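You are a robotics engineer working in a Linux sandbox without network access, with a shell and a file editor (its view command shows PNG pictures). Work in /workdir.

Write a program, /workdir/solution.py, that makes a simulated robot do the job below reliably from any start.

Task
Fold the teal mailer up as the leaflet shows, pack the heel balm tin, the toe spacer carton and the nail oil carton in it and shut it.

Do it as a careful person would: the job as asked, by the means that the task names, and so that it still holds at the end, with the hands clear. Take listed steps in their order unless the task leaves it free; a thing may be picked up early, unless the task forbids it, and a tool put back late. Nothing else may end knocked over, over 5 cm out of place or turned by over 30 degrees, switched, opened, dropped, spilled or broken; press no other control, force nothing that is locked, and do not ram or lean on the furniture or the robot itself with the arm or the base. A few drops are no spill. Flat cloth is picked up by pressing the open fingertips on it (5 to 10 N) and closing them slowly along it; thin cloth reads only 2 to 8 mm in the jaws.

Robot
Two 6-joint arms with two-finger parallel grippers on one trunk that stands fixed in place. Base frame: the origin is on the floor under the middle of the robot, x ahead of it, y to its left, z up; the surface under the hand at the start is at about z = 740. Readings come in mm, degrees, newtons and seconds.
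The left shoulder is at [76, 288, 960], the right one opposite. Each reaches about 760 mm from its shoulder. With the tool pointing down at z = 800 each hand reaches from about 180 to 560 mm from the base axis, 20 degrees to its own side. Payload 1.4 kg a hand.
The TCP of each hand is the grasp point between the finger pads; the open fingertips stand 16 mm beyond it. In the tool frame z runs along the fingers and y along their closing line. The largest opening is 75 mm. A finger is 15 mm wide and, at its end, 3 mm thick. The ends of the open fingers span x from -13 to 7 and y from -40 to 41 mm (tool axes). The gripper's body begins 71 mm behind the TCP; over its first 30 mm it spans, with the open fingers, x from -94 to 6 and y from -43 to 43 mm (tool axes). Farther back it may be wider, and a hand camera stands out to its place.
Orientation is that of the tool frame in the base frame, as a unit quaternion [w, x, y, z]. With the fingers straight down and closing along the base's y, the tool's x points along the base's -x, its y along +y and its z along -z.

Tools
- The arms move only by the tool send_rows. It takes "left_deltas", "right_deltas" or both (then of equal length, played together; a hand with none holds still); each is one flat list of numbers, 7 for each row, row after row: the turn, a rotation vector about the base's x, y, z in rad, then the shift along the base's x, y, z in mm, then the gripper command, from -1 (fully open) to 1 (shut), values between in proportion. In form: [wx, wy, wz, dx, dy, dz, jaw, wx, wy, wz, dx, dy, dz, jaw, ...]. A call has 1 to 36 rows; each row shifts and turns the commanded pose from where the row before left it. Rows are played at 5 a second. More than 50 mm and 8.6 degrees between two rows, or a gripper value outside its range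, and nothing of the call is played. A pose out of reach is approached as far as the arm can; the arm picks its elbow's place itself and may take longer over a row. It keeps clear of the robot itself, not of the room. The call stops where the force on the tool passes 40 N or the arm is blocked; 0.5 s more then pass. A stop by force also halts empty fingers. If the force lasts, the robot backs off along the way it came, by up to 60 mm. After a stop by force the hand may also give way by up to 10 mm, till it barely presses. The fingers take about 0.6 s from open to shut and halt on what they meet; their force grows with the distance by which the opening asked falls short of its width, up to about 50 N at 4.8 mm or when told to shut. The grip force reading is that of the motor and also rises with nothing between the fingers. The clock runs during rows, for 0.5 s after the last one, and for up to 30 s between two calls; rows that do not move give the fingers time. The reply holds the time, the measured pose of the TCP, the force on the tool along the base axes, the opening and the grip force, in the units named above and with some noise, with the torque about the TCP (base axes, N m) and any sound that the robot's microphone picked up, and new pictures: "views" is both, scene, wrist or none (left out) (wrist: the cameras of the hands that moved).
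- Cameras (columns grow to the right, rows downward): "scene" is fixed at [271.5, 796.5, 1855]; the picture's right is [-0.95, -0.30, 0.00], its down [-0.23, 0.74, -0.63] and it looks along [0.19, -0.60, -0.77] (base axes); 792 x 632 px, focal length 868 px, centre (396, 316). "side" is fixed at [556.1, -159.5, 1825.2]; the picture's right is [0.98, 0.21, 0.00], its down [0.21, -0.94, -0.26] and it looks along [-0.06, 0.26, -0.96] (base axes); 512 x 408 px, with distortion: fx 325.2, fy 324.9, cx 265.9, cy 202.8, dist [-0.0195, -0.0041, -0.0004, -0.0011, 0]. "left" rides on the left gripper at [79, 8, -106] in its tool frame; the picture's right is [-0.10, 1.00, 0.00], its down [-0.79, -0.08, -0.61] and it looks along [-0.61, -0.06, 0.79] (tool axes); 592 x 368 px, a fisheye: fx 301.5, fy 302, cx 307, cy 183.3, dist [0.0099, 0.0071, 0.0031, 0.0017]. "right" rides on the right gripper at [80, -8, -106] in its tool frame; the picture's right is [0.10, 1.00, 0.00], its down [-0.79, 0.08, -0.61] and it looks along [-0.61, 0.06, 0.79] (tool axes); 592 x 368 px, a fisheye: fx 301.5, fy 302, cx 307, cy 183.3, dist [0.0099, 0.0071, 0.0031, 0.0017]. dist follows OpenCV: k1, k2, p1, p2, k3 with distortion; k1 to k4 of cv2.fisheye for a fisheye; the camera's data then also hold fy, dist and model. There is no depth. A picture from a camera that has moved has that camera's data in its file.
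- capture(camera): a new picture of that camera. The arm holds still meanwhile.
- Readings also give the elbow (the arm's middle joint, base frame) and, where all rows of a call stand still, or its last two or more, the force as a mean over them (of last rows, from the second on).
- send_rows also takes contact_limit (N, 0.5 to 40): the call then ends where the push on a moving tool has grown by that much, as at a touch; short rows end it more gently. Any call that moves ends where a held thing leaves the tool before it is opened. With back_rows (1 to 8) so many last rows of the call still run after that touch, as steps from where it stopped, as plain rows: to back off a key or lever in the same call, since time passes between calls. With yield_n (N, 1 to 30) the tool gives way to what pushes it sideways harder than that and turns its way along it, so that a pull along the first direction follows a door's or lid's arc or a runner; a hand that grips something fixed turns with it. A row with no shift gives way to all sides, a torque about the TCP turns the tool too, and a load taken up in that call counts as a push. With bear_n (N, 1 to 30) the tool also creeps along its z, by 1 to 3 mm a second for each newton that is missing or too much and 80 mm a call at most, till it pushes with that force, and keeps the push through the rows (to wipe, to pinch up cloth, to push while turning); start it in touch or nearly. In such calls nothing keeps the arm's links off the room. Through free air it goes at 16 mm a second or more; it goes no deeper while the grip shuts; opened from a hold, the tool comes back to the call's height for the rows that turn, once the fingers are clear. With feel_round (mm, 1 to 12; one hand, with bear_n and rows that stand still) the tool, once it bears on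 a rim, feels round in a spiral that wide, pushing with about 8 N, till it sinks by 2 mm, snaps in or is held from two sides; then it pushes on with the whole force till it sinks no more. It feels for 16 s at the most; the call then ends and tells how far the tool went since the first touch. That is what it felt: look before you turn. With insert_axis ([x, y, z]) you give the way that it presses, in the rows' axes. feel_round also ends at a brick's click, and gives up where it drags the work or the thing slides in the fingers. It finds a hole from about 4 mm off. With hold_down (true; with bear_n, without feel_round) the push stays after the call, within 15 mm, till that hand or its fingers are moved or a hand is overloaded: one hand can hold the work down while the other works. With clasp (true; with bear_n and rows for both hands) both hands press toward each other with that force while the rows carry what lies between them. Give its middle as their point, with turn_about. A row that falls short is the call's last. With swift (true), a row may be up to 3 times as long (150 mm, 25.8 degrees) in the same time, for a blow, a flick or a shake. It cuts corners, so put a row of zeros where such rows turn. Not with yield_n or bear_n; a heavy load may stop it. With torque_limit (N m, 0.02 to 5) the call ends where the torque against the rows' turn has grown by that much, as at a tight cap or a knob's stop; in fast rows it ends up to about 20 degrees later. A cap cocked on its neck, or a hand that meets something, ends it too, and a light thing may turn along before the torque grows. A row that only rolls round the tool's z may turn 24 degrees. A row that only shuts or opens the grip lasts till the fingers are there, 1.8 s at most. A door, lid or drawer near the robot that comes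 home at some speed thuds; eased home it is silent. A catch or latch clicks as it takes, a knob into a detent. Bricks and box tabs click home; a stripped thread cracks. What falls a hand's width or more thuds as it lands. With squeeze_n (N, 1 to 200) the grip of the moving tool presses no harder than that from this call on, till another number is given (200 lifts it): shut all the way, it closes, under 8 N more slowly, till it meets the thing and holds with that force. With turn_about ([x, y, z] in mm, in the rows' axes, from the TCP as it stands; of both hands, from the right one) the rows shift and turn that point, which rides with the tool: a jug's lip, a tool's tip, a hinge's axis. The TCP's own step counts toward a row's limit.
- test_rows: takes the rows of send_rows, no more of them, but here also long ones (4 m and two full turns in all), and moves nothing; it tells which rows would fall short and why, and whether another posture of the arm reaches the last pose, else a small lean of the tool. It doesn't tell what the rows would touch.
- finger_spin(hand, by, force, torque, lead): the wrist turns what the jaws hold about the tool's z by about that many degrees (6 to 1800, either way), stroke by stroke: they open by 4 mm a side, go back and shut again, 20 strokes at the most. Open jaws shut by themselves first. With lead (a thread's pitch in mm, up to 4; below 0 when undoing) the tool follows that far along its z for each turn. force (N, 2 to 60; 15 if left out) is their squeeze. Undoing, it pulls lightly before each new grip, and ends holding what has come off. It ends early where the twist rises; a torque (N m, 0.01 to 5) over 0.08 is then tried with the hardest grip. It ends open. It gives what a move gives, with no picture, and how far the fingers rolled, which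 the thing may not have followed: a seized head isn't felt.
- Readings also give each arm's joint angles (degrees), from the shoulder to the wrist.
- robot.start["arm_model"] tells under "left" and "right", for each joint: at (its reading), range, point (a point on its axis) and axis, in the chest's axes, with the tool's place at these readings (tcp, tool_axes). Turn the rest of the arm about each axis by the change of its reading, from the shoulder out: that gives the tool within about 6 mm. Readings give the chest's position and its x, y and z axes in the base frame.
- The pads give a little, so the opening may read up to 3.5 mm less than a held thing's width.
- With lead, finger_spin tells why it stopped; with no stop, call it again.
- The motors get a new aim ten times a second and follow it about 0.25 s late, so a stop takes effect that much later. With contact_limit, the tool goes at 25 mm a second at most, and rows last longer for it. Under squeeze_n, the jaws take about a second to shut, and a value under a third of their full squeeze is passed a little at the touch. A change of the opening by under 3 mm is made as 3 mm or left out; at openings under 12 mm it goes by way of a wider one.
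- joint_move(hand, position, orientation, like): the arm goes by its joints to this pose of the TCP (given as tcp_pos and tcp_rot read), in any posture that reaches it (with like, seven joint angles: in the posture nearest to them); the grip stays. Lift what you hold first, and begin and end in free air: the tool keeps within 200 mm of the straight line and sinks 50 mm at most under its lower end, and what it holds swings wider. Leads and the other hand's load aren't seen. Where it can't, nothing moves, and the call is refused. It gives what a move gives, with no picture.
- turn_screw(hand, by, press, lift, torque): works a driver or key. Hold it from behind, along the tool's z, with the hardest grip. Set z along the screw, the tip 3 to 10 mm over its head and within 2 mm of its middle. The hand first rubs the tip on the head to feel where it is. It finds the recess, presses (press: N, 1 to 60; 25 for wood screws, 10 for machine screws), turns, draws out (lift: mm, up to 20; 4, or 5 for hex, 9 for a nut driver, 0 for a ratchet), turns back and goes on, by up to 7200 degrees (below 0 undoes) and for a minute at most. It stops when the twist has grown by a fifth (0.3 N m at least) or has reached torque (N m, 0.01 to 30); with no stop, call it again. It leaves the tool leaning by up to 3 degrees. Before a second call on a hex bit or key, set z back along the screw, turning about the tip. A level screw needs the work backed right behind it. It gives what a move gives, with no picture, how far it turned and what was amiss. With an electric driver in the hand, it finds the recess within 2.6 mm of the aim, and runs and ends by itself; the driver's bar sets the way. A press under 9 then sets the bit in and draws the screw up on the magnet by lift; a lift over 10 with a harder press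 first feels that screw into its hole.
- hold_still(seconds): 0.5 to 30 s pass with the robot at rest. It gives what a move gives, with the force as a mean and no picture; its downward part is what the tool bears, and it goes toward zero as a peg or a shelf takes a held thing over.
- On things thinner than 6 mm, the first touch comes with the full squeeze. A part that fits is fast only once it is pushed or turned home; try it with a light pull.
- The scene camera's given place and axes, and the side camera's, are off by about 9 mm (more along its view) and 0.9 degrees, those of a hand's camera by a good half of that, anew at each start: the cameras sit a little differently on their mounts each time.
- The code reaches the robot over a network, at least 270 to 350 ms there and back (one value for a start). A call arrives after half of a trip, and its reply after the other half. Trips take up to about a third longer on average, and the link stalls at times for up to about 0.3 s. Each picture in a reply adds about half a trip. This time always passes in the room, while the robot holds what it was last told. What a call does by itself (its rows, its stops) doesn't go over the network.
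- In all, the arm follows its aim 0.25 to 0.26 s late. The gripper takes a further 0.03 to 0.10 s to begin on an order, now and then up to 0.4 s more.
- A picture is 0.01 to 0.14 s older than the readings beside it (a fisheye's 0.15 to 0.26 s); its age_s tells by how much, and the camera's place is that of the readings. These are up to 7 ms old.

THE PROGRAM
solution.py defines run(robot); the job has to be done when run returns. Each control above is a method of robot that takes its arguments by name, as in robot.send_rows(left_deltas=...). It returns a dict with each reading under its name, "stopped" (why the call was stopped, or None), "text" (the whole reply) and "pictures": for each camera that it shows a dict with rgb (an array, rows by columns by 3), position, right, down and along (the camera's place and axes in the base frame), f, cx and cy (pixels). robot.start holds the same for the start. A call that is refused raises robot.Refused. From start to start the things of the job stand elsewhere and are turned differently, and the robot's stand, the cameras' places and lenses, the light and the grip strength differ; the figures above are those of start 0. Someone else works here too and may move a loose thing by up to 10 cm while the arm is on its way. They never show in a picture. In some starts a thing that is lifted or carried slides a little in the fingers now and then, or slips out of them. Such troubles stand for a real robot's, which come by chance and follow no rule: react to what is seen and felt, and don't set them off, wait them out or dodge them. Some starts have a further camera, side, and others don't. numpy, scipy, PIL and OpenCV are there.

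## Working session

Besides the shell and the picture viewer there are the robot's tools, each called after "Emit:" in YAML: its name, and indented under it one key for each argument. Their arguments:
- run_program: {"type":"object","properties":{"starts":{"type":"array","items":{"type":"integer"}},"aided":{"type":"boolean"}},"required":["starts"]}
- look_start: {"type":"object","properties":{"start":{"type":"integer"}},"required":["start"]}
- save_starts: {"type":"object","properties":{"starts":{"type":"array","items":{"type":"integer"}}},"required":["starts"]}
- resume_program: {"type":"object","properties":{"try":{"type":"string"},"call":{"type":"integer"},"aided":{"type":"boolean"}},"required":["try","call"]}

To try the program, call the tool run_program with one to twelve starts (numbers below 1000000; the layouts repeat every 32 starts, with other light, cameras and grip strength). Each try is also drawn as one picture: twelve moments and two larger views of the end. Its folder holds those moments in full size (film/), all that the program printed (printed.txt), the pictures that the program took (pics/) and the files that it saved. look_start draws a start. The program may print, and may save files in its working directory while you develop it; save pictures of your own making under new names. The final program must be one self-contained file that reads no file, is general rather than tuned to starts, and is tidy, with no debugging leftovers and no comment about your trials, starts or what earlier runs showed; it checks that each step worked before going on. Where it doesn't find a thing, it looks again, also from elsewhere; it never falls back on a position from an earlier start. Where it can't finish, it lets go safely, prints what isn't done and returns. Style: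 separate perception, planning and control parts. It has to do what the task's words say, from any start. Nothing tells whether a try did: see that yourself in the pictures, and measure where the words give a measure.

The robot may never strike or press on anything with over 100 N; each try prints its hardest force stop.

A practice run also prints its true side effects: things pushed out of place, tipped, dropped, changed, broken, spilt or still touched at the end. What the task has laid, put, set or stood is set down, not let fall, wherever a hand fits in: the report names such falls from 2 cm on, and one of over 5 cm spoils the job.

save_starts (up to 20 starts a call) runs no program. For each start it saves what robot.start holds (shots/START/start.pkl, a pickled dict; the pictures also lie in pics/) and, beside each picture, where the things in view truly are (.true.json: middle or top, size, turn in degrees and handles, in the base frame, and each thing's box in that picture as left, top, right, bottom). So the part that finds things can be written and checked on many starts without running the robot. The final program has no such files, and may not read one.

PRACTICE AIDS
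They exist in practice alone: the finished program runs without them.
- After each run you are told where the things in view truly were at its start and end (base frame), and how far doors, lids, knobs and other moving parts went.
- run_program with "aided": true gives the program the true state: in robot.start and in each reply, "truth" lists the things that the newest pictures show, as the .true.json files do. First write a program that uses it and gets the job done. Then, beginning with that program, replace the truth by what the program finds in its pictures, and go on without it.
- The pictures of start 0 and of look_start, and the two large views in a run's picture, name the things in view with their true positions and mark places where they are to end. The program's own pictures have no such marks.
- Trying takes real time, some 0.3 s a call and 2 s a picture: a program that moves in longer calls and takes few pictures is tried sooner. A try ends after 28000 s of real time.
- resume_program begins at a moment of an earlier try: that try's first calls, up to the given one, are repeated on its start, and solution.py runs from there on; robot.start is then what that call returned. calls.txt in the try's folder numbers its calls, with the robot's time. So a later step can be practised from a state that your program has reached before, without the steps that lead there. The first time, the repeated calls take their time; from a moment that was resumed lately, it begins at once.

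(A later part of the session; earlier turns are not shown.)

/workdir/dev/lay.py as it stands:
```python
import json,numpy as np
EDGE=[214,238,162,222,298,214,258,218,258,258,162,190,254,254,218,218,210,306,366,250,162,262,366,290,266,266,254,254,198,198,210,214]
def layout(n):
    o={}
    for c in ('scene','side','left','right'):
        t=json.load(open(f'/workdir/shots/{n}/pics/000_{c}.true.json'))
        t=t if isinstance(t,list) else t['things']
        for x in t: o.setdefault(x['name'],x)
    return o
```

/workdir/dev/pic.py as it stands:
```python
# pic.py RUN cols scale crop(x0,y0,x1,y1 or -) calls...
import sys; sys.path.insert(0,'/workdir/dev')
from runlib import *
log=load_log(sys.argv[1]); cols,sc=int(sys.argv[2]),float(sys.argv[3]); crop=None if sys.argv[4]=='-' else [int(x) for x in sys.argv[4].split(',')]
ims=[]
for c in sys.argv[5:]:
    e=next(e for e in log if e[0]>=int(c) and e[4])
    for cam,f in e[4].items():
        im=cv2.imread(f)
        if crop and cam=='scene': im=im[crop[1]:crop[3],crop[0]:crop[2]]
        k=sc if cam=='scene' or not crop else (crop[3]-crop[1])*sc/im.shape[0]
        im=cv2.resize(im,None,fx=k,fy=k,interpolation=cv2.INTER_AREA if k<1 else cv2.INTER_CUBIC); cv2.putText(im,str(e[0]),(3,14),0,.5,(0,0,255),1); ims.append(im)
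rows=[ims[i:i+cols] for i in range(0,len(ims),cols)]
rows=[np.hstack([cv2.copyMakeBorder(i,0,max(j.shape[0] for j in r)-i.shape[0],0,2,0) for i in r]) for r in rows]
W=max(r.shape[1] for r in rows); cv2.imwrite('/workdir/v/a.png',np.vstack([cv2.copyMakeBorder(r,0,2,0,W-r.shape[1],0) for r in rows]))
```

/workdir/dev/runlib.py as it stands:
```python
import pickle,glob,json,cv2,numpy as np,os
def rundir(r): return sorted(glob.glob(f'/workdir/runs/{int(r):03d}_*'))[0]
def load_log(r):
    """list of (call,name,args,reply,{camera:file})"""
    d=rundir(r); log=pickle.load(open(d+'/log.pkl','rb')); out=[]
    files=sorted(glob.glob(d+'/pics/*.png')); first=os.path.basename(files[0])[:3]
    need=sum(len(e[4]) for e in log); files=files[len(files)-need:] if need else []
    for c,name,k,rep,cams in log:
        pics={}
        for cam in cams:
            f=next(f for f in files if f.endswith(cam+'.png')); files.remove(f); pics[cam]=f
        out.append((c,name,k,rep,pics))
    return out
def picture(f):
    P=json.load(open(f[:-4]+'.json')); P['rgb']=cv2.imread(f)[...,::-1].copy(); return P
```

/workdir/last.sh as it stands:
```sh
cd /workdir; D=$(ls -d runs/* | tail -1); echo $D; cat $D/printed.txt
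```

```bash
cd /workdir && cat src/60_control.py dev/harness.py dev/off.py dev/fake.py
```

```text
# ======================================================================
# Control: the real arms
# ======================================================================

JOINT_STIFFNESS = vec(1.25, 1.25, 1.5, .35, .23, .2)     # N m per degree
JOINT_FRICTION = vec(.3, .65, .45, .3, .4, .4)           # degrees of lag
FLEX = 0.25                                              # mm per N that the readings don't show
HARDEST_GRIP = 200.


class Hands(Mover):
    """Moves the soft arms along waypoints, making up for friction, load and offsets."""

    def __init__(self, robot, sight):
        super().__init__(None, {}, [])
        self.robot, self.sight, self.reading = robot, sight, robot.start
        self.commanded, self.aim, self.lag, self.trim = {}, {}, {}, {}
        self.clicks = 0
        for hand in SIDE:
            self.start_afresh(hand)

    def read_pose(self, hand):
        return (vec(*self.reading[hand + '_tcp_pos']), from_quaternion(self.reading[hand + '_tcp_rot']))

    def read_joints(self, hand):
        return inverse(hand, *self.read_pose(hand))[0]

    def start_afresh(self, hand):
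        """Takes the measured pose for the commanded one."""
        self.commanded[hand] = self.read_pose(hand)
        self.aim[hand] = self.read_joints(hand)
        self.lag[hand], self.trim[hand] = np.zeros(6), np.zeros(6)
        self.stance[hand] = free_way(hand, self.aim[hand] + self.sight.offsets[hand],
                                     self.reading[hand + '_width'])

    def restate(self):
        """Brings the stances in line with what is now known of the joints' offsets."""
        for hand, way in self.stance.items():
            *_, p, way.R = forward(hand, self.aim[hand] + self.sight.offsets[hand])
            way.at = p + way.R @ way.point

    def rows_to(self, hand, q, jaw, push=0.):
        """Rows that take the arm to the true joint angles q."""
        aim = q - self.sight.offsets[hand]
        self.lag[hand] = np.clip(self.lag[hand] + 3. * (aim - self.aim[hand]),
                                 -JOINT_FRICTION, JOINT_FRICTION)
        self.aim[hand] = aim
        asked = np.clip(aim + self.lag[hand] + self.trim[hand] + push, JOINT_LOW + .3, JOINT_HIGH - .3)
        *_, p, R = forward(hand, asked)
        shift, swing = p - self.commanded[hand][0], turn_of(R @ self.commanded[hand][1].T)
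        self.commanded[hand] = p, R
        count = int(max(np.linalg.norm(shift) / 48., np.linalg.norm(swing) / 8.4)) + 1
        return [[*np.radians(swing / count), *(shift / count), jaw]] * count

    def send(self, hand, rows, **options):
        for first in range(0, len(rows), 36):
            deltas = [float(x) for row in rows[first:first + 36] for x in row]
            self.reading = self.robot.send_rows(**{hand + '_deltas': deltas}, views='none', **options)
            self.clicks += self.reading['text'].count('click')
            short = any(float(mm) > 8. for mm in re.findall(r'short by ([\d.]+) mm', self.reading['text']))
            if self.reading['stopped'] or short:
                self.start_afresh(hand)
                raise Trouble(f"the {hand} arm was stopped: {self.reading['stopped'] or 'out of reach'}")

    def move(self, hand, *ways, still=0, squeeze=None):
        rows, jaw = [], self.jaw(hand)
        for way in ways:
            track, _ = self.advance(hand, way)
            postures, _ = inverse(hand, track.p, track.R)
            for q, point, force, opening in zip(postures, track.point, track.force, track.opening):
                jaw = self.jaw(hand, opening)
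                rows += self.rows_to(hand, q, jaw, lever_arms(hand, q, point) @ force / JOINT_STIFFNESS)
        self.send(hand, rows + [[0.] * 6 + [jaw]] * still, **({'squeeze_n': squeeze} if squeeze else {}))

    def jaw(self, hand, opening=None):
        way = self.stance[hand]
        opening = way.opening if opening is None else opening
        return 1. if way.shut else float(np.clip(1. - 2. * opening / OPEN, -1., 1.))

    def travel(self, hand, goal):
        """Goes through free air to a full waypoint."""
        q_to, _ = inverse(hand, goal.tcp(), goal.R)
        route = free_route(self, hand, self.aim[hand] + self.sight.offsets[hand], q_to,
                           max(goal.opening, self.stance[hand].opening))
        self.stance[hand] = goal
        rows = []
        for a, b in zip(route, route[1:]):
            fine = a + np.linspace(0., 1., 9)[:, None] * (b - a)
            *_, p, R = forward(hand, fine)
            count = max(8. * np.linalg.norm(np.diff(p, axis=0), axis=1).max() / 42.,
                        8. * max(np.linalg.norm(turn_of(m)) for m in R[1:] @ transposed(R[:-1])) / 7.6)
            for share in np.arange(1., int(count) + 2.) / (int(count) + 1.):
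                rows += self.rows_to(hand, a + share * (b - a), self.jaw(hand))
        still = [[0.] * 6 + [self.jaw(hand)]]
        self.send(hand, rows + 2 * still)
        if np.abs(self.aim[hand] - self.read_joints(hand)).max() > 1.5:
            self.send(hand, 3 * still)
        error = np.clip(self.aim[hand] - self.read_joints(hand), -1.5, 1.5)
        self.trim[hand] += error - np.clip(error, -.3, .3)

    def reach(self, hand, way):
        self.travel(hand, way.following(free_way(hand, PARK, self.stance[hand].opening), self.box.place))

    def park(self, hand):
        self.travel(hand, free_way(hand, PARK, self.stance[hand].opening))

    def shortfall(self, hand):
        """From where the hand's tool point truly is to where it is to be."""
        way = self.stance[hand]
        *_, p, R = forward(hand, self.read_joints(hand) + self.sight.offsets[hand])
        return way.at - (p + R @ way.point - FLEX * way.force)

    def push_home(self, hand, direction, most=14.):
        """Pushes harder until the tool point has got as far as it is to go in this direction."""
        turn, _ = frame_of(self.box.place)
        for _ in range(4):
            missing = self.shortfall(hand) @ turn @ direction
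            force = self.stance[hand].force @ turn
            if missing < 1. or force @ direction >= most:
                break
            self.move(hand, Way(force=force + direction * min(0.25 * missing, 3.)), still=1)

    def until_clicks(self, count, attempts):
        """Hands out the attempts until so many clicks have been heard since the last time."""
        for attempt in attempts:
            if self.clicks >= count:
                break
            yield attempt
        heard, self.clicks = self.clicks, 0
        if heard < count:
            raise Trouble('the tabs do not click home')

    def check_grip(self, hand, low, high):
        width = self.reading[hand + '_width']
        if not low <= width <= high:
            raise Trouble(f'the {hand} fingers stand {width:.0f} mm apart, not {low:.0f} to {high:.0f}')

    def imagine(self, folds):
        pass

    def look(self, *hands):
        self.sight.update(self, hands)
        self.restate()


# ---- dev harness (appended to src) ----
import pickle, os, time, traceback, copy
np.set_printoptions(precision=1,suppress=True,linewidth=200)
TRUTH_NAME={'front':'front wall','back':'back wall','lid':'lid','tuck':'tuck'}
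for _f in ('left','right'):
    TRUTH_NAME.update({f'{_f} front ear':f'{_f} front ear',f'{_f} back ear':f'{_f} back ear',f'{_f} outer':f'{_f} outer wall',f'{_f} top':f'{_f} wall top',f'{_f} inner':f'{_f} inner wall',f'{_f} wing':f'{_f} lid wing'})
SHORT={n:''.join(w[0] for w in n.split()).upper() if ' ' in n else n[:2] for n in INDEX}
def truth_of(things):
    T={}
    for t in things: T.setdefault(t['name'],t)
    ang={n:T['teal mailer '+k]['now'] for n,k in TRUTH_NAME.items() if 'teal mailer '+k in T and 'now' in T['teal mailer '+k]}
    for k in T:
        if k.startswith('teal mailer tuck'): ang['tuck']=T[k]['now']
    place=None
    if 'teal mailer' in T:
        m=T['teal mailer']; A=[(0,0)];B=[m['centre'][:2]]
        for k,uv in (('front wall',(-61.5,0)),('back wall',(61.5,0)),('left outer wall',(0,103)),('right outer wall',(0,-103))):
            if 'teal mailer '+k in T: A.append(uv);B.append(T['teal mailer '+k]['pivot'][:2])
        A=np.array(A,float);B=np.array(B,float); yaw=m['yaw']+90.
        if len(A)>=4:
            a=A-A.mean(0);b=B-B.mean(0); y2=np.degrees(np.arctan2((a[:,0]*b[:,1]-a[:,1]*b[:,0]).sum(),(a*b).sum()))
            yaw=yaw+np.clip(wrap(y2-yaw),-.5,.5)
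        c=B.mean(0)-rz(yaw)[:2,:2]@A.mean(0); place=vec(*c,wrap(yaw))
    return place,ang,T
DIG=0
def fmt(ang,all=False): return ' '.join(f'{SHORT[n]}={a:.{DIG}f}' for n,a in ang.items() if all or abs(a)>1.5)
class Recorder:
    def __init__(s,robot,first): s.robot=robot; s.start=robot.start; s.calls=first; s.log=[]; s.Refused=robot.Refused; s.truth=[]
    def __getattr__(s,name):
        f=getattr(s.robot,name)
        def g(*a,**k):
            r=f(*a,**k); s.calls+=1
            s.log.append((s.calls,name,k,{x:y for x,y in r.items() if x!='pictures'},list(r.get('pictures',{}))))
            extra=[l for l in r.get('text','').split('\n') if not re.match(r'(time_s|left_|right_|chest|right joints|left joints)',l)]
            if extra and name in('send_rows','hold_still'): print('   TEXT',s.calls,extra)
            if r.get('pictures'): s.truth=list(r.get('truth',[]))+s.truth
            return r
        return g
class TruthSight:
    def __init__(s): s.offsets={'left':vec(.3,-1.1,1.9,-2.5,.5,2.5),'right':vec(.9,1.5,-2,1.6,2.6,-3.7)}
    def update(s,m,hands):
        m.robot.truth=[]
        for c in ('scene',)+tuple(hands): m.robot.capture(camera=c)
        place,ang,T=truth_of(m.robot.truth)
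        if place is None: return
        print(f'   [{m.robot.calls}] look: place',place,'was',m.box.place,fmt(ang),'tilt',T['teal mailer'].get('tilt'))
        m.box.place=place
        for n,a in ang.items(): m.box[n]=a
class DevHands(Hands):
    verbose=True; snap=(); marks=None
    def save(s):
        s.marks[s.robot.calls]=pickle.dumps({k:v for k,v in s.__dict__.items() if k not in('robot','marks','verbose','snap')})
    def note(s,hand,tag):
        T,o=frame_of(s.box.place)
        if s.verbose: print(f'{s.robot.calls} {tag} {hand[0]} at',s.here(hand)[0],'short',s.shortfall(hand)@T,'F',vec(*s.reading[hand+'_force'])@T,'w',s.reading[hand+'_width'])
    split=False
    def move(s,hand,*ways,**k):
        if s.split and len(ways)>1:
            for w in ways: s.move(hand,w,**k)
            return
        try: super().move(hand,*ways,**k)
        finally: s.note(hand,'move')
        if s.snap: s.peek(*s.snap)
        s.save()
    def peek(s,*cams):
        s.robot.truth=[]
        for c in cams: s.robot.capture(camera=c)
        place,ang,T=truth_of(s.robot.truth)
        print(f'     [{s.robot.calls}] true',place,fmt(ang),'tilt',T.get('teal mailer',{}).get('tilt'),'| plan',fmt({n:s.box[n] for n in getattr(s,'watch',())},True))
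    def travel(s,hand,goal):
        try: super().travel(hand,goal)
        finally: s.note(hand,'travel')
        s.save()
    def look(s,*a,**k):
        super().look(*a,**k); s.save()
def dev_run(robot,script,resume=None,sight=None):
    rec=Recorder(robot,resume[1] if resume else 0)
    m=DevHands(rec,sight() if sight else TruthSight()); m.marks={}
    if resume:
        d=[x for x in os.listdir('/workdir/runs') if x.startswith(resume[0])][0]
        marks=pickle.load(open(f'/workdir/runs/{d}/marks.pkl','rb'))
        m.marks={k:v for k,v in marks.items() if k<=resume[1]}
        m.__dict__.update(Unp(marks[max(m.marks)]).load()); m.reading=robot.start
        for w in m.stance.values(): w.touch=w.touch if isinstance(w.touch,dict) else dict.fromkeys(w.touch,1)
    try: script(m)
    except Exception: print(traceback.format_exc()[-700:])
    finally:
        pickle.dump(m.marks,open('marks.pkl','wb')); pickle.dump(rec.log,open('log.pkl','wb')); print('calls',rec.calls,'time',m.reading['time_s'])
import io
class Pk(pickle.Pickler):
    def reducer_override(s,o):
        if not isinstance(o,type) and type(o).__name__ in globals() and globals()[type(o).__name__] is type(o): return (list,(),None,iter([]),None) if False else (dict,([('__cls__',type(o).__name__),('d',o.__dict__)],))
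        return NotImplemented
def _dumps(o):
    b=io.BytesIO(); Pk(b).dump(o); return b.getvalue()
def _revive(o):
    if isinstance(o,dict):
        if '__cls__' in o:
            x=object.__new__(globals()[o['__cls__']]); x.__dict__.update(_revive(o['d'])); return x
        return {k:_revive(v) for k,v in o.items()}
    if isinstance(o,(list,tuple)): return type(o)(_revive(v) for v in o)
    return o
class Unp:
    def __init__(s,b): s.b=b
    def load(s): return _revive(pickle.loads(s.b))
DevHands.save=lambda s:s.marks.__setitem__(s.robot.calls,_dumps({k:v for k,v in s.__dict__.items() if k not in('robot','marks','verbose','snap','reading','split')}))
def do(m,move,seeds,enough=12.,trials=200,**fixed):
    t=time.time(); seeds=[{**s,**fixed} for s in (seeds if isinstance(seeds,list) else [seeds])]
    c,least=tune(m,move,seeds,enough,trials)
    print(f'== {move.__name__} from call {m.robot.calls} room {least:.0f} ({time.time()-t:.1f}s)',{k:round(v) for k,v in c.items() if isinstance(v,(float,int,np.floating))})
    move(m,**c)
"""offline helpers"""
import glob,sys,time,pickle,json
for f in sorted(glob.glob('/workdir/src/[0-8]*.py')): exec(compile(open(f).read(),f,'exec'))
np.set_printoptions(precision=1,suppress=True,linewidth=200)
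sys.path.insert(0,'/workdir/dev')
from lay import EDGE,layout
COLS=['Lik','Lbox','Ltab','Lblk','Ltrunk','Rik','Rbox','Rtab','Rblk','Rtrunk','arms']
def board(n):
    t=layout(n)['toe spacer carton']; return Block((*t['centre'][:2],t['yaw']+90),(120,65),26)
def world(place,folds={},blocks=()):
    return Mover(Mailer(place).folded(folds),{h:free_way(h,PARK,75.) for h in SIDE},list(blocks))
def start_place(n):
    m=layout(n)['teal mailer']; return (*m['centre'][:2],m['yaw']+90)
def why(w,move,c,k=3):
    r=Rehearsal(w); move(r,**c); M=r.margins(); o=np.argsort(M.min(0))[:k]
    return ' '.join(f'{COLS[i]}={M[:,i].min():.0f}@{M[:,i].argmin()}/{len(M)}' for i in o)
def show(c): return 'dict('+', '.join(f'{k}={round(v) if isinstance(v,(float,np.floating)) else v!r}' for k,v in c.items() if k not in('route',))+')'
def search(w,move,fixed,n=60,trials=250,enough=20,seed=0,keep=None):
    rng=np.random.default_rng(seed); seeds=[]
    for i in range(n):
        c={k:rng.uniform(*v) for k,v in move.limits.items()}
        c.update({k:(v[rng.integers(len(v))] if isinstance(v,tuple) else v) for k,v in fixed.items()}); seeds.append(c)
    return tune(w,move,seeds,enough,trials)
def draw(box,hands,az,el,size=(300,270),k=.62,ctr=(0,0,80),label=''):
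    f=rz(az)@ry(el)@X; r=rz(az)@-Y; d=np.cross(f,r); im=np.full((size[1],size[0],3),255,np.uint8)
    pr=lambda P:np.round((np.c_[(P-ctr)@r,(P-ctr)@d]*k+np.array(size)/2)*8).astype(np.int32)
    it=[]; Rs,ps=panel_frames(box.angles); T,o=frame_of(box.place)
    for i,pn in enumerate(PANELS):
        P=pn.corners@Rs[i].T+ps[i]; it.append(((P@f).mean()+(1000 if P[:,2].max()<3 else 0),pr(P),(200,200,90)))
    bp=lambda x,y,z:[(a,b,c) for a in x for b in y for c in z]
    lv=((16,-6,3),(0,-20,7),(-20,-48,14),(-30,-62,18),(-45,-94,24),(-62,-94,24))
    for (p,R,w),col in zip(hands,((90,90,230),(240,110,110))):
        parts=[bp((x0,7),(s*w/2,s*(w/2+t0)),(z0,))+bp((x1,7),(s*w/2,s*(w/2+t1)),(z1,)) for s in (1,-1) for (z0,x0,t0),(z1,x1,t1) in zip(lv,lv[1:])]
        parts+=[bp((-94,6),(-43,43),(-62,-85)),[(-44+33*np.cos(a),33*np.sin(a),z) for a in np.arange(8)*np.pi/4 for z in (-85,-200)],bp((-15,),(-6,6),(-128,-140))+bp((75,),(-6,6),(-108,-120)),bp((70,95),(-18,18),(-98,-124))]
        for P in parts:
            P=(np.array(P,float)@R.T+p-o)@T; it.append(((P@f).mean(),cv2.convexHull(pr(P))[:,0],col))
    for _,poly,col in sorted(it,key=lambda t:-t[0]):
        ov=im.copy(); cv2.fillPoly(ov,[poly],col,cv2.LINE_AA,3); im=cv2.addWeighted(im,.4,ov,.6,0); cv2.polylines(im,[poly],True,(40,40,40),1,cv2.LINE_AA,3)
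    cv2.putText(im,label,(2,12),0,.42,(0,0,0),1); return im
def film(w,move,c,idx=None,views=((-90,0),(0,89)),out='/workdir/v/f.png',n=6):
    r=Rehearsal(w); move(r,**c); M=r.margins()
    pl,an=(np.concatenate([s[k] for s in r.samples]) for k in('places','angles')); H={h:[np.concatenate(x) for x in zip(*(s[h] for s in r.samples))] for h in SIDE}
    idx=idx or np.linspace(0,len(pl)-1,n).astype(int)
    cv2.imwrite(out,np.vstack([np.hstack([draw(Mailer(pl[i],an[i]),[(H[h][0][i],H[h][1][i],H[h][2][i]) for h in SIDE],*v,label=f'{i} {COLS[M[i].argmin()]} {M[i].min():.0f}') for i in idx]) for v in views]))
def go(w,move,fixed,seeds=None,**k):
    if seeds: c,l=tune(w,move,[{**x,**fixed} for x in seeds],k.get('enough',16),k.get('trials',150))
    else: c,l=search(w,move,fixed,**{**dict(n=30,trials=120,enough=16),**k})
    print(move.__name__,show(c),round(l),why(w,move,c)); go.c=c
    r=Rehearsal(w); move(r,**c); return r
def route(a,b,bulge=0,n=6):
    a,b=vec(*a),vec(*b); return [a+(b-a)*s+vec(0,bulge*np.sin(np.pi*s),0) for s in np.arange(1,n+1)/n]
"""dry run: python3 dev/fake.py START"""
import sys,pickle,os,numpy as np
from scipy.spatial.transform import Rotation as Ro
G={'__name__':'sol'}; exec(compile(open('/workdir/solution.py').read(),'solution.py','exec'),G)
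class Fake:
    class Refused(Exception): pass
    def __init__(s,start):
        s.start=start; s.t=0; s.n=0; s.m=None
    def rep(s):
        r=dict(time_s=s.t,stopped=None,text='',pictures={},truth=[])
        for h in G['SIDE']:
            p,R=s.m.commanded[h]; q=Ro.from_matrix(R).as_quat()
            r.update({h+'_tcp_pos':list(p),h+'_tcp_rot':[q[3],*q[:3]],h+'_force':[0,0,0],h+'_width':s.m.stance[h].opening})
        return r
    def send_rows(s,left_deltas=None,right_deltas=None,**k):
        for d in (left_deltas,right_deltas):
            if d is not None:
                d=np.reshape(d,(-1,7)); assert 1<=len(d)<=36 and np.linalg.norm(d[:,:3],axis=1).max()<np.radians(8.6) and np.linalg.norm(d[:,3:6],axis=1).max()<50; n=len(d)
        s.t+=.2*n+.85; return s.rep()
    def capture(s,camera): s.t+=.6; return s.rep()
    def hold_still(s,seconds): s.t+=seconds; return s.rep()
f=Fake(pickle.load(open(f'/workdir/shots/{sys.argv[1]}/start.pkl','rb')))
init=G['DevHands'].__init__
def _init(self,*a): init(self,*a); f.m=self; self.verbose=len(sys.argv)>2
G['DevHands'].__init__=_init; G['DevHands'].check_grip=lambda *a,**k:None; G['DevHands'].until_clicks=lambda s,c,a:a[:1]; G['DRY']=True
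os.chdir('/tmp'); G['run'](f)
```

Emit:
resume_program:
  try: "033_start0"
  call: 236
  aided: true

```text
start 0: the program ran to its end; ended at 406 s after 48 calls; force stops 0; side effects: parcel right side is still touched; parcel right inner is still touched; parcel left side is still touched; parcel left inner is still touched; picture: runs/034_start0/film.png
truly, at the start (base frame, mm): teal mailer middle [357.0, 34.0, 741.0], turned -76.0 degrees; heel balm tin middle [579.0, -226.0, 756.0], turned 132.0 degrees; teal mailer inside top [360.0, 35.0, 743.0], turned -76.0 degrees; toe spacer carton middle [524.0, -285.0, 756.0], turned 137.0 degrees; nail oil carton middle [473.0, -340.0, 757.0], turned 142.0 degrees; teal mailer front wall middle [266.0, 12.0, 741.0], turned to 0.0 degrees (shut 90.0, open 0.0); teal mailer left outer wall middle [325.0, 165.0, 741.0], turned to 0.0 degrees (shut 90.0, open 0.0); teal mailer left front ear middle [237.0, 136.0, 741.0], turned to -0.0 degrees (shut 90.0, open 0.0); teal mailer back wall middle [447.0, 56.0, 741.0], turned to -0.0 degrees (shut 90.0, open 0.0); teal mailer left wall top middle [316.0, 199.0, 741.0], turned to 0.0 degrees (shut 90.0, open 0.0); teal mailer left back ear middle [415.0, 180.0, 741.0], turned to 0.0 degrees (shut 90.0, open 0.0); teal mailer left inner wall middle [308.0, 232.0, 741.0], turned to 0.0 degrees (shut 90.0, open 0.0); teal mailer right outer wall middle [389.0, -97.0, 741.0], turned to 0.0 degrees (shut 90.0, open 0.0); teal mailer right front ear middle [298.0, -111.0, 741.0], turned to -0.0 degrees (shut 90.0, open 0.0); teal mailer right inner wall middle [405.0, -164.0, 741.0], turned to 0.0 degrees (shut 90.0, open 0.0); teal mailer right back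 ear middle [476.0, -68.0, 741.0], turned to 0.0 degrees (shut 90.0, open 0.0)
truly, at the end (base frame, mm): teal mailer middle [392.0, 80.0, 741.0], turned -86.0 degrees; heel balm tin middle [579.0, -226.0, 756.0], turned 132.0 degrees; teal mailer inside top [396.0, 81.0, 743.0], turned -86.0 degrees; toe spacer carton middle [524.0, -285.0, 756.0], turned 137.0 degrees; nail oil carton middle [473.0, -340.0, 757.0], turned 142.0 degrees; teal mailer left inner wall middle [385.0, 170.0, 776.0], turned to 92.5 degrees (shut 90.0, open 0.0); teal mailer left outer wall middle [384.0, 183.0, 773.0], turned to 90.4 degrees (shut 90.0, open 0.0); teal mailer right inner wall middle [399.0, -16.0, 775.0], turned to 101.4 degrees (shut 90.0, open 0.0); teal mailer right outer wall middle [400.0, -23.0, 773.0], turned to 90.3 degrees (shut 90.0, open 0.0); teal mailer left wall top middle [385.0, 179.0, 805.0], turned to 76.2 degrees (shut 90.0, open 0.0); teal mailer right front ear middle [364.0, -22.0, 773.0], turned to 89.8 degrees (shut 90.0, open 0.0); teal mailer right wall top middle [399.0, -19.0, 805.0], turned to 78.9 degrees (shut 90.0, open 0.0); teal mailer left front ear middle [350.0, 177.0, 773.0], turned to 90.0 degrees (shut 90.0, open 0.0); teal mailer left back ear middle [419.0, 182.0, 772.0], turned to 90.0 degrees (shut 90.0, open 0.0); teal mailer right back ear middle [433.0, -17.0, 772.0], turned to 89.8 degrees (shut 90.0, open 0.0); teal mailer left lid wing middle [445.0, 200.0, 865.0], turned to 0.6 degrees (shut 90.0, open 0.0)
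truly, parts that move: teal mailer front wall turns from 90 (shut) to 0 (open) degrees: 0 at the start, 0 to 91.2 on the way, 87.8 at the end; teal mailer left outer wall turns from 90 (shut) to 0 (open) degrees: 0 at the start, 0 to 90.4 on the way, 90.4 at the end; teal mailer left front ear turns from 90 (shut) to 0 (open) degrees: -0 at the start, -6.9 to 165.7 on the way, 90 at the end; teal mailer back wall turns from 90 (shut) to 0 (open) degrees: -0 at the start, -0 to 90.8 on the way, 90.6 at the end; teal mailer left wall top turns from 90 (shut) to 0 (open) degrees: 0 at the start, 0 to 98.9 on the way, 76.2 at the end; teal mailer left back ear turns from 90 (shut) to 0 (open) degrees: 0 at the start, -25.5 to 161.5 on the way, 90 at the end; teal mailer left inner wall turns from 90 (shut) to 0 (open) degrees: 0 at the start, 0 to 93.5 on the way, 92.5 at the end; teal mailer right outer wall turns from 90 (shut) to 0 (open) degrees: 0 at the start, 0 to 90.4 on the way, 90.3 at the end
9 RI=101 tilt 0 | plan RO=90 RT=79 RI=101
270 move l at [-1.  75.3 24.2] short [-1.6  1.8  0.4] F [-1.5  1.5  3.8] w 28.8
     [271] true [391.8  80.    3.9] fr=88 LFE=90 LBE=90 LO=90 LT=99 LI=53 RFE=90 RBE=90 RO=90 RT=79 RI=101 tilt 0 | plan RO=90 RT=79 RI=101
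272 move l at [-1.  99.8 26. ] short [-1.8  6.6  0.9] F [ 0.4  2.5 -2.4] w 18.9
     [273] true [391.8  79.9   4.2] fr=88 LFE=90 LBE=90 LO=89 LT=88 LI=77 RFE=90 RBE=90 RO=90 RT=80 RI=101 tilt 1 | plan RO=90 RT=79 RI=101
274 move l at [-1.  99.8 36. ] short [-1.1  4.5  0.7] F [ 0.9 -0.7 -3. ] w 20.2
     [275] true [392.  80.   4.] LFE=89 LBE=90 LO=88 LT=77 LI=83 RFE=90 RBE=90 RO=90 RT=79 RI=101 tilt 0 | plan RO=90 RT=79 RI=101
276 move l at [-1.  99.8 36. ] short [-1.2  3.6 -0. ] F [ 0.8  1.  -2.7] w 14.7
     [277] true [392.  80.   4.] LFE=90 LBE=90 LO=90 LT=78 LI=90 RFE=90 RBE=90 RO=90 RT=79 RI=101 tilt 0 | plan RO=90 RT=79 RI=101
278 move l at [-1.  99.8 20. ] short [-2.6  2.7 -2.4] F [-3.6  0.7 19.6] w 16.5
     [279] true [392.3  80.1   4.1] fr=88 LFE=90 LBE=90 LO=90 LT=76 LI=94 RFE=90 RBE=90 RO=90 RT=79 RI=101 tilt 0 | plan RO=90 RT=79 RI=101
280 move l at [-1.  99.8 36. ] short [-1.6  3.4  1.7] F [ 1.8 -1.2 -3.1] w 20.2
     [281] true [392.  80.   4.] LFE=89 LBE=90 LO=89 LT=76 LI=85 RFE=90 RBE=90 RO=90 RT=79 RI=101 tilt 0 | plan RO=90 RT=79 RI=101
282 move l at [-1.  99.8 36. ] short [-1.5  2.6  1.9] F [ 1.  -0.7 -2.7] w 14.5
     [283] true [392.  80.   4.] LFE=90 LBE=90 LO=90 LT=76 LI=92 RFE=90 RBE=90 RO=90 RT=79 RI=101 tilt 0 | plan RO=90 RT=79 RI=101
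   TEXT 284 ["left hand out of reach, approached as far as the arm can: row 8 (row 8: the arm would meet the robot's body; short by 9.0 mm and 1.0 degrees)"]
284 move l at [ 4.1 98.3 24.7] short [0. 0. 0.] F [-8.7  1.5 26.9] w 15.8
and, Way(astride.at - 6 * Z, force=-(6. + squeeze) * Z), still=3)
    ~~~~~~^^^^^^^^^^^^^^^^^^^^^^^^^^^^^^^^^^^^^^^^^^^^^^^^^^^^^^^^^^^^^^^^^^^
  File "solution.py", line 1226, in move
    try: super().move(hand,*ways,**k)
         ~~~~~~~~~~~~^^^^^^^^^^^^^^^^
  File "solution.py", line 1093, in move
    self.send(hand, rows + [[0.] * 6 + [jaw]] * still, **({'squeeze_n': squeeze} if squeeze else {}))
    ~~~~~~~~~^^^^^^^^^^^^^^^^^^^^^^^^^^^^^^^^^^^^^^^^^^^^^^^^^^^^^^^^^^^^^^^^^^^^^^^^^^^^^^^^^^^^^^^^
  File "solution.py", line 1083, in send
    raise Trouble(f"the {hand} arm was stopped: {self.reading['stopped'] or 'out of reach'}")
<run_path>.Trouble: the left arm was stopped: out of reach

calls 284 time 406.0
```

```bash
cd /workdir && sh last.sh | cut -c1-230 | head -60; python3 dev/pic.py 034 3 1.0 - 2>&1 | tail -3; ls runs/034_start0/pics | tail -5
```

```text
runs/034_start0
237 move r at [ -4.  -99.8  36. ] short [ 3.2 -2.9  3.2] F [0.5 0.6 0.2] w 9.0
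     [238] true [382.6  72.6   3.1] fr=91 ba=91 LFE=-7 RFE=90 RBE=90 RO=90 RT=80 RI=101 tilt 0 | plan RO=90 RT=90 RI=90
239 move r at [ -4.  -99.8  20. ] short [ 6.6 -1.3 -6.4] F [-11.2  -6.   32.8] w 9.0
     [240] true [382.6  72.8   3.1] fr=91 ba=91 LFE=-7 RFE=90 RBE=90 RO=90 RT=79 RI=101 tilt 0 | plan RO=90 RT=90 RI=90
241 move r at [ -4.  -99.8  20. ] short [  1.3  -3.5 -10.2] F [-7.4 -4.9 15.7] w 8.8
     [242] true [383.6  73.4   3.5] fr=91 ba=91 LFE=-7 RFE=90 RBE=90 RO=90 RT=79 RI=101 tilt 0 | plan RO=90 RT=90 RI=90
== fold_ear from call 244 room 10 (0.1s) {'first_u': -9, 'first_v': 50, 'first_camera': 95, 'last_u': -1, 'last_v': 44, 'last_camera': 128, 'side': 1, 'angle': 158}
   [247] look: place [384.1  78.1   5.3] was [378.4  74.4   2.4] fr=86 ba=91 LFE=-7 RFE=90 RBE=90 RO=90 RT=79 RI=101 tilt 0
== fold_ear from call 249 room 7 (1.6s) {'first_u': 7, 'first_v': 56, 'first_camera': 181, 'last_u': -25, 'last_v': 26, 'last_camera': 266, 'side': 1, 'angle': 160}
   [252] look: place [386.   78.9   4.5] was [384.1  78.1   5.3] fr=88 ba=91 LBE=-26 RFE=90 RBE=90 RO=90 RT=79 RI=101 tilt 0
== roll_side_wall from call 254 room 5 (1.7s) {'lean': 40, 'along': -1, 'first_lean': 29, 'side': 1}
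   [256] look: place [386.  79.   4.] was [386.   78.9   4.5] LFE=87 LBE=84 RFE=90 RBE=90 RO=90 RT=79 RI=101 tilt 0
257 travel l at [ -1. 262.  47.] short [-2.6 -1.7  1. ] F [ 1.7  0.5 -2.3] w 0.0
258 move r at [ -14.6 -107.5   19.5] short [ -8.8  -7.1 -12.2] F [-0.2  1.   1.2] w 8.8
     [259] true [389.2  78.4   4.5] fr=88 ba=91 RFE=90 RBE=90 RO=90 RT=79 RI=101 tilt 9 | plan RO=90 RT=79 RI=101
260 move l at [ -1. 212.  12.] short [-1.   1.5  2.2] F [ 1.3  1.  -2. ] w 0.0
     [261] true [389.2  78.2   4.5] fr=88 ba=91 RFE=90 RBE=90 RO=90 RT=79 RI=102 tilt 9 | plan RO=90 RT=79 RI=101
262 move l at [ -1.  200.7  56.3] short [-3.1  1.9 -2.4] F [ 0.6  1.9 -1. ] w 0.0
     [263] true [389.8  78.2   4.5] fr=88 ba=91 LO=8 LT=4 LI=4 RFE=90 RBE=90 RO=90 RT=79 RI=102 tilt 10 | plan RO=90 RT=79 RI=101
264 move r at [ -14.6 -103.7   20. ] short [ -7.1 -10.9 -10.7] F [-2.9 -3.5 11.6] w 8.8
     [265] true [391.3  80.4   4.1] fr=88 LFE=87 LO=25 LT=8 LI=7 RFE=90 RBE=90 RO=90 RT=79 RI=101 tilt 0 | plan RO=90 RT=79 RI=101
266 move l at [ -1.  100.4 113.2] short [ 0.7  4.1 -3. ] F [ 0.2  0.7 -1.7] w 0.0
     [267] true [391.3  80.4   4.1] fr=88 LFE=89 LO=87 LT=7 LI=7 RFE=90 RBE=90 RO=90 RT=79 RI=101 tilt 0 | plan RO=90 RT=79 RI=101
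268 move l at [-1.  50.  65.7] short [ 2.7 -1.3  5.2] F [-1.7  1.   1. ] w 64.0
     [269] true [391.3  80.    4. ] LFE=89 LBE=89 LO=88 LT=85 LI=12 RFE=90 RBE=90 RO=90 RT=79 RI=101 tilt 0 | plan RO=90 RT=79 RI=101
270 move l at [-1.  75.3 24.2] short [-1.6  1.8  0.4] F [-1.5  1.5  3.8] w 28.8
     [271] true [391.8  80.    3.9] fr=88 LFE=90 LBE=90 LO=90 LT=99 LI=53 RFE=90 RBE=90 RO=90 RT=79 RI=101 tilt 0 | plan RO=90 RT=79 RI=101
272 move l at [-1.  99.8 26. ] short [-1.8  6.6  0.9] F [ 0.4  2.5 -2.4] w 18.9
     [273] true [391.8  79.9   4.2] fr=88 LFE=90 LBE=90 LO=89 LT=88 LI=77 RFE=90 RBE=90 RO=90 RT=80 RI=101 tilt 1 | plan RO=90 RT=79 RI=101
274 move l at [-1.  99.8 36. ] short [-1.1  4.5  0.7] F [ 0.9 -0.7 -3. ] w 20.2
     [275] true [392.  80.   4.] LFE=89 LBE=90 LO=88 LT=77 LI=83 RFE=90 RBE=90 RO=90 RT=79 RI=101 tilt 0 | plan RO=90 RT=79 RI=101
276 move l at [-1.  99.8 36. ] short [-1.2  3.6 -0. ] F [ 0.8  1.  -2.7] w 14.7
     [277] true [392.  80.   4.] LFE=90 LBE=90 LO=90 LT=78 LI=90 RFE=90 RBE=90 RO=90 RT=79 RI=101 tilt 0 | plan RO=90 RT=79 RI=101
278 move l at [-1.  99.8 20. ] short [-2.6  2.7 -2.4] F [-3.6  0.7 19.6] w 16.5
     [279] true [392.3  80.1   4.1] fr=88 LFE=90 LBE=90 LO=90 LT=76 LI=94 RFE=90 RBE=90 RO=90 RT=79 RI=101 tilt 0 | plan RO=90 RT=79 RI=101
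280 move l at [-1.  99.8 36. ] short [-1.6  3.4  1.7] F [ 1.8 -1.2 -3.1] w 20.2
     [281] true [392.  80.   4.] LFE=89 LBE=90 LO=89 LT=76 LI=85 RFE=90 RBE=90 RO=90 RT=79 RI=101 tilt 0 | plan RO=90 RT=79 RI=101
282 move l at [-1.  99.8 36. ] short [-1.5  2.6  1.9] F [ 1.  -0.7 -2.7] w 14.5
     [283] true [392.  80.   4.] LFE=90 LBE=90 LO=90 LT=76 LI=92 RFE=90 RBE=90 RO=90 RT=79 RI=101 tilt 0 | plan RO=90 RT=79 RI=101
   TEXT 284 ["left hand out of reach, approached as far as the arm can: row 8 (row 8: the arm would meet the robot's body; short by 9.0 mm and 1.0 degrees)"]
284 move l at [ 4.1 98.3 24.7] short [0. 0. 0.] F [-8.7  1.5 26.9] w 15.8
and, Way(astride.at - 6 * Z, force=-(6. + squeeze) * Z), still=3)
    ~~~~~~^^^^^^^^^^^^^^^^^^^^^^^^^^^^^^^^^^^^^^^^^^^^^^^^^^^^^^^^^^^^^^^^^^^
  File "solution.py", line 1226, in move
    try: super().move(hand,*ways,**k)
         ~~~~~~~~~~~~^^^^^^^^^^^^^^^^
  File "solution.py", line 1093, in move
    self.send(hand, rows + [[0.] * 6 + [jaw]] * still, **({'squeeze_n': squeeze} if squeeze else {}))
    ~~~~~~~~~^^^^^^^^^^^^^^^^^^^^^^^^^^^^^^^^^^^^^^^^^^^^^^^^^^^^^^^^^^^^^^^^^^^^^^^^^^^^^^^^^^^^^^^^
  File "solution.py", line 1083, in send
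    raise Trouble(f"the {hand} arm was stopped: {self.reading['stopped'] or 'out of reach'}")
<run_path>.Trouble: the left arm was stopped: out of reach

calls 284 time 406.0
  File "/workdir/dev/pic.py", line 15, in <module>
    W=max(r.shape[1] for r in rows); cv2.imwrite('/workdir/v/a.png',np.vstack([cv2.copyMakeBorder(r,0,2,0,W-r.shape[1],0) for r in rows]))
ValueError: max() iterable argument is empty
320_scene.png
322_scene.json
322_scene.png
324_scene.json
324_scene.png
```

View /workdir/runs/034_start0/film.png

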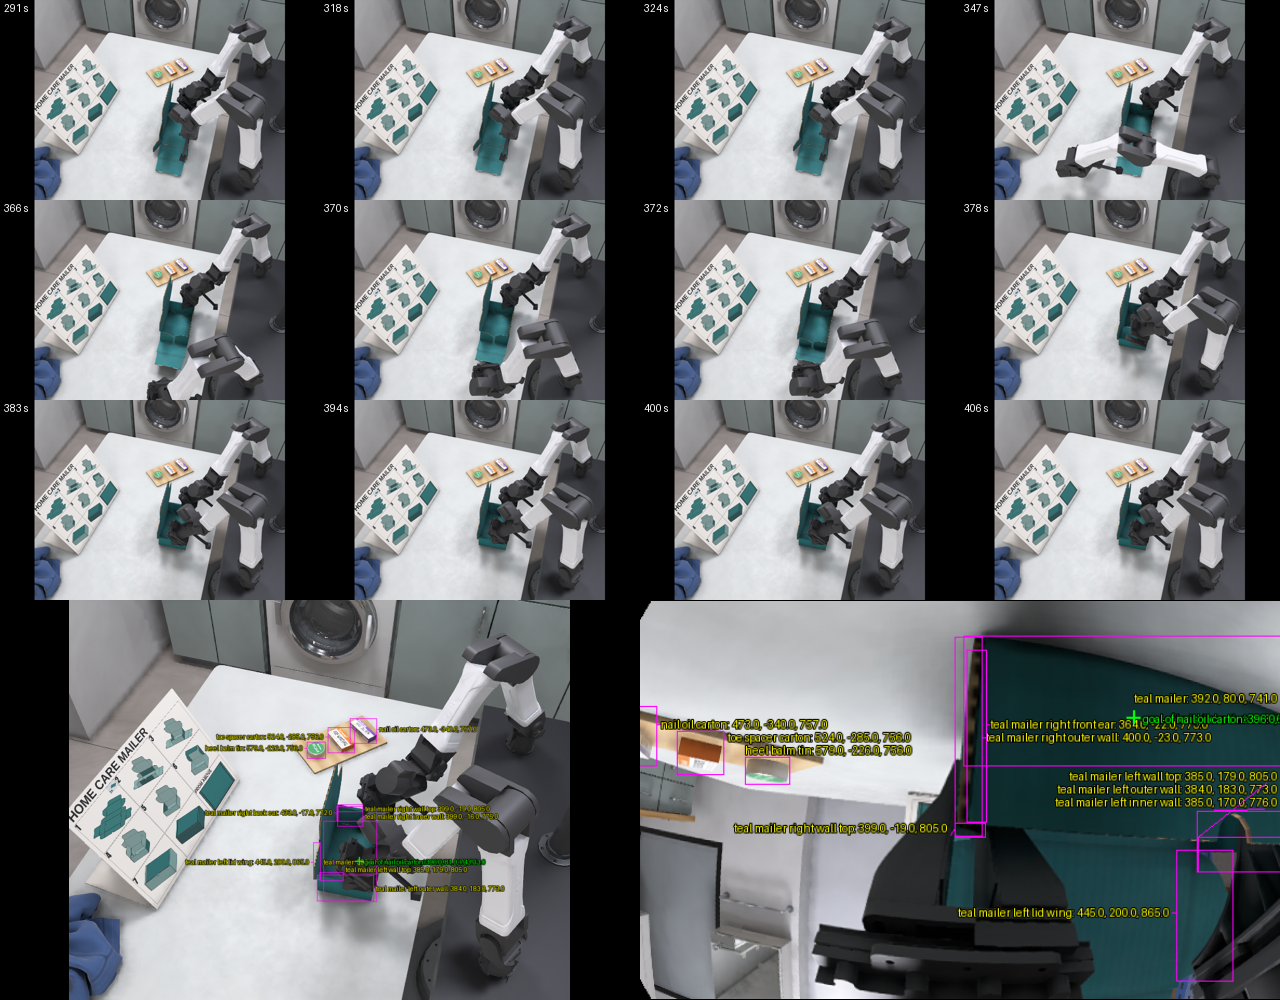

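```bash
cd /workdir && for r in 029 030 031 032 033; do echo "#### $r"; grep -E "RT=|roll_side|TEXT| move r" runs/${r}_start0/printed.txt | cut -c1-170 | sed 's/| plan.*//' | tail -22; done
```

```text
#### 029
139 move r at [ 102.  -129.1   31.1] short [ 0.9 -1.4  1.2] F [-4.2 -0.4  1.9] w 0.0
142 move r at [  88.7 -139.8   33.5] short [ 2.  -1.3  6. ] F [ 3.1 -0.1 -1.9] w 0.0
145 move r at [  65.3 -144.9   37.9] short [ 7.8 -0.3  6.1] F [ 3.6  0.4 -1.3] w 0.0
148 move r at [  47.6 -142.6   38.2] short [ 7.  -3.   4.6] F [ 4.4 -1.  -1.5] w 0.0
151 move r at [  33.3 -133.4   39.5] short [ 7.9 -3.5  3.3] F [ 3.6 -1.5 -1.7] w 0.0
154 move r at [  24.8 -118.7   42.3] short [ 7.6 -4.2  1.3] F [ 3.1 -1.7 -1.7] w 0.0
157 move r at [  23.7 -101.    45.5] short [ 6.3 -3.9  0.4] F [ 0.8 -0.2 -0.9] w 0.0
160 move r at [ 29.9 -83.   47.2] short [ 3.3 -3.  -0.6] F [ 2.7 -0.4 -0.8] w 0.0
163 move r at [ 42.1 -67.8  45.9] short [3.6 0.  0.5] F [-1.6 -1.1  0.9] w 0.0
166 move r at [ 58.1 -57.8  41.4] short [-0.   0.7  1.6] F [-2.4 -2.1  1.9] w 0.0
169 move r at [ 38.8 -68.8  45. ] short [2.8 0.  1.9] F [-0.6  0.7  0.2] w 0.0
172 move r at [ 26.6 -85.7  45.7] short [ 2.2 -0.3  0.8] F [-0.1  1.  -1.9] w 0.0
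175 move r at [  23.9 -104.6   45.4] short [ 1.   0.3 -0.7] F [-2.5  0.   0.5] w 0.0
178 move r at [  28.1 -119.7   44.6] short [2.2 0.5 0.3] F [-3.5  0.9  1.1] w 0.0
181 move r at [  21.2 -149.2   77.9] short [1.3 0.8 2.6] F [0.1 0.3 0.3] w 0.0
#### 030
208 move r at [  10.  -100.4  113.2] short [ 2.6 -3.3 -2.1] F [-0.4 -0.8 -0.5] w 0.0
     [210] true [379.4  76.9   2.5] fr=85 LFE=-7 RFE=89 RBE=89 RO=86 RT=6 RI=6 tilt 0 
211 move r at [ 10.  -64.6 103.9] short [ 3.8 -6.5 -0.2] F [-2.8 -2.8  3.2] w 60.5
     [213] true [379.6  76.9   2.5] fr=85 LFE=-7 RFE=93 RBE=92 RO=91 RT=36 RI=14 tilt 0 
214 move r at [ 10.  -52.5  86. ] short [ 3.9 -7.2  1.5] F [-3.2 -1.8  2.1] w 70.2
     [216] true [379.6  77.    2.6] fr=85 ba=80 LFE=-7 RFE=90 RBE=94 RO=90 RT=61 RI=14 tilt 0 
217 move r at [ 10.  -50.   65.7] short [ 4.2 -0.4  6. ] F [-2.3 -2.3  3.5] w 63.8
     [219] true [379.6  76.8   2.5] fr=85 ba=81 LFE=-7 RFE=89 RBE=92 RO=88 RT=74 RI=31 tilt 0 
220 move r at [ 10.  -54.2  49.8] short [ 4.5 -1.5  7.1] F [-2.2 -1.8  3.1] w 53.5
     [222] true [379.6  76.6   2.5] fr=85 ba=81 LFE=-7 RFE=90 RBE=93 RO=89 RT=71 RI=54 tilt 0 
223 move r at [ 10.  -62.6  35.1] short [ 4.2 -3.9  4.5] F [-1.6 -1.2  3.2] w 43.6
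     [225] true [379.6  76.6   2.5] fr=85 ba=82 LFE=-7 RFE=89 RBE=89 RO=88 RT=72 RI=69 tilt 0 
226 move r at [ 10.  -75.3  24.2] short [ 3.4 -7.3  1.1] F [-0.2 -0.4  0.8] w 31.7
     [228] true [379.6  76.2   2.5] fr=85 ba=82 LFE=-7 RFE=89 RBE=89 RO=88 RT=71 RI=83 tilt 0 
229 move r at [ 10.  -86.8  19.3] short [ 2.1 -5.6 -0.1] F [-2.4 -1.7  2.5] w 18.0
     [231] true [379.8  76.4   2.7] fr=85 ba=82 LFE=-7 RFE=90 RBE=89 RO=89 RT=71 RI=99 tilt 0 
232 move r at [ 10.  -99.8  18. ] short [ 0.8 -4.5 -0.2] F [-0.3  1.4  8.1] w 8.6
     [234] true [380.   76.8   2.8] fr=85 ba=83 LFE=-7 RFE=90 RBE=90 RO=90 RT=68 RI=112 tilt 0 
235 move r at [ 10.  -99.8  18. ] short [-0.4 -4.8  0.1] F [ 2.   3.2 -0.9] w 26.6
     [237] true [380.   76.2   2.8] fr=85 ba=83 LFE=-7 RFE=90 RBE=89 RO=89 RT=65 RI=104 tilt 0 
238 move r at [-25.2 -99.8  84.2] short [ 0.3 -0.7  1.9] F [ 2.   2.3 -1.8] w 26.4
     [240] true [378.8  74.    2.1] fr=85 ba=81 LFE=-7 RFE=89 RBE=88 RO=55 RT=41 RI=64 tilt 0 
#### 031
187 move r at [ 61.3 -88.   47.9] short [ 4.  -0.8  4. ] F [ 5.3 -0.5 -0.4] w 0.0
     [188] true [378.2  74.4   2.2] fr=85 ba=92 LFE=-7 RFE=89 RBE=89 tilt 0 
189 move r at [  95.9 -123.    65.1] short [0.7 1.3 0.6] F [-9.1 -0.   1.8] w 0.0
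     [190] true [378.2  74.    2.1] fr=85 ba=91 LFE=-7 RBE=89 tilt 0 
#### 032
     [192] true [378.2  74.4   2.2] fr=92 ba=91 LFE=-7 LBE=-26 RBE=89 tilt 0 
== roll_side_wall from call 192 room 4 (1.8s) {'lean': 42, 'along': 8, 'first_lean': 39, 'side': -1}
     [198] true [382.4  77.4   3.1] fr=91 ba=91 LFE=-10 LBE=-26 LO=7 LT=2 tilt 10 
199 move r at [   7.9 -212.    12. ] short [ 1.8 -2.8  2. ] F [ 0.7 -2.2  2.7] w 0.0
     [201] true [382.4  77.6   3.1] fr=91 ba=91 LFE=-10 LBE=-26 LO=7 LT=2 RFE=89 RBE=89 tilt 10 
202 move r at [   7.9 -200.7   56.3] short [-0.2 -4.7 -2.7] F [ 1.3 -0.6 -5.1] w 0.0
     [204] true [382.6  77.6   3.1] fr=91 ba=91 LFE=-10 LBE=-26 LO=7 LT=2 RFE=89 RBE=89 RO=11 RT=6 RI=5 tilt 10 
     [207] true [382.8  76.8   3.3] fr=91 ba=91 LFE=-7 RFE=89 RBE=89 RO=27 RT=9 RI=8 tilt 0 
208 move r at [   7.9 -100.4  113.2] short [ 0.7 -5.6 -1.9] F [-0.4 -1.6 -1.3] w 0.0
     [210] true [382.8  76.9   3.4] fr=91 LFE=-7 RFE=89 RBE=89 RO=87 RT=7 RI=6 tilt 0 
211 move r at [  7.9 -50.   65.7] short [ 3.4 -0.5  9. ] F [-1.2 -2.3  2.5] w 64.2
     [213] true [382.8  76.8   3.3] fr=91 ba=91 LFE=-7 RFE=90 RBE=90 RO=89 RT=96 RI=11 tilt 0 
214 move r at [  7.9 -86.8  19.3] short [ -0.4 -11.5  -4. ] F [-3.7 -4.5  6. ] w 21.8
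     [216] true [383.   77.    3.5] fr=91 ba=91 LFE=-7 RFE=90 RBE=90 RO=90 RT=90 RI=72 tilt 0 
217 move r at [  7.9 -99.8  18. ] short [-4.5 -7.4 -5.3] F [-1.2  2.   7.8] w 8.6
     [219] true [384.4  77.8   4.2] fr=91 ba=91 LFE=-7 RFE=90 RBE=90 RO=90 RT=70 RI=110 tilt 0 
220 move r at [  7.9 -99.8  18. ] short [ 1.3 -0.3  2.9] F [0.6 2.  0.6] w 25.5
     [222] true [384.4  77.2   4.2] fr=91 ba=91 LFE=-7 RFE=90 RBE=90 RO=90 RT=69 RI=109 tilt 0 
223 move r at [-42.4 -99.8  73.7] short [-0.3 -2.  -1.3] F [ 2.   2.8 -0.7] w 25.5
     [225] true [384.   77.    3.9] fr=91 ba=91 LFE=-7 RFE=90 RBE=90 RO=90 RT=69 RI=109 tilt 0 
#### 033
223 move r at [ -4.1 -99.8  36. ] short [-0.4 -2.1  0.4] F [ 3.2  2.  -1.3] w 25.5
     [224] true [384.   77.    3.9] fr=91.1 ba=90.7 LFE=-6.9 RFE=89.6 RBE=89.6 RO=89.9 RT=69.3 RI=109.3 tilt 0 
225 move r at [ -4.1 -99.8  36. ] short [ 1.3 -6.1  0.7] F [ 1.5 -0.7  0.5] w 10.1
     [226] true [383.6  76.    3.6] fr=91.2 ba=90.7 LFE=-6.9 RFE=89.6 RBE=89.6 RO=89.9 RT=69.3 RI=109.4 tilt 0 
227 move r at [ -4.1 -99.8  36. ] short [ 7.3 -5.7 12.4] F [1.  1.3 6.1] w 10.3
     [228] true [383.6  76.    3.6] fr=91.1 ba=90.7 LFE=-6.9 RFE=89.6 RBE=89.6 RO=89.9 RT=69.3 RI=109.3 tilt 0 
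229 move r at [ -4.1 -99.8  36. ] short [ 4.6 -1.5  4.7] F [ 0.   0.3 -1.3] w 26.4
     [230] true [382.4  73.    3. ] fr=91.1 ba=90.7 LFE=-6.9 RFE=89.6 RBE=89.6 RO=89.9 RT=69.4 RI=109.2 tilt 0 
231 move r at [ -4.1 -99.8  36. ] short [ 3.9 -3.3  3.3] F [ 0.4 -0.1  0.3] w 9.2
     [232] true [382.6  73.    3. ] fr=91.1 ba=90.7 LFE=-6.9 RFE=90.0 RBE=90.0 RO=90.4 RT=68.7 RI=111.3 tilt 0 
   TEXT 233 ['heard: click, click']
233 move r at [ -4.1 -99.8  36. ] short [ 6.9 -3.3  5. ] F [-1.5 -0.7 12.1] w 9.2
     [234] true [382.2  73.    2.8] fr=91.1 ba=90.7 LFE=-6.9 RFE=90.0 RBE=90.0 RO=90.4 RT=79.6 RI=100.7 tilt 0 
235 move r at [ -4.1 -99.8  36. ] short [3.9 0.1 3.9] F [ 0.6 -0.2 -2.2] w 26.4
     [236] true [382.4  73.    3. ] fr=91.1 ba=90.7 LFE=-6.9 RFE=89.6 RBE=89.6 RO=89.7 RT=79.4 RI=99.8 tilt 0 
```

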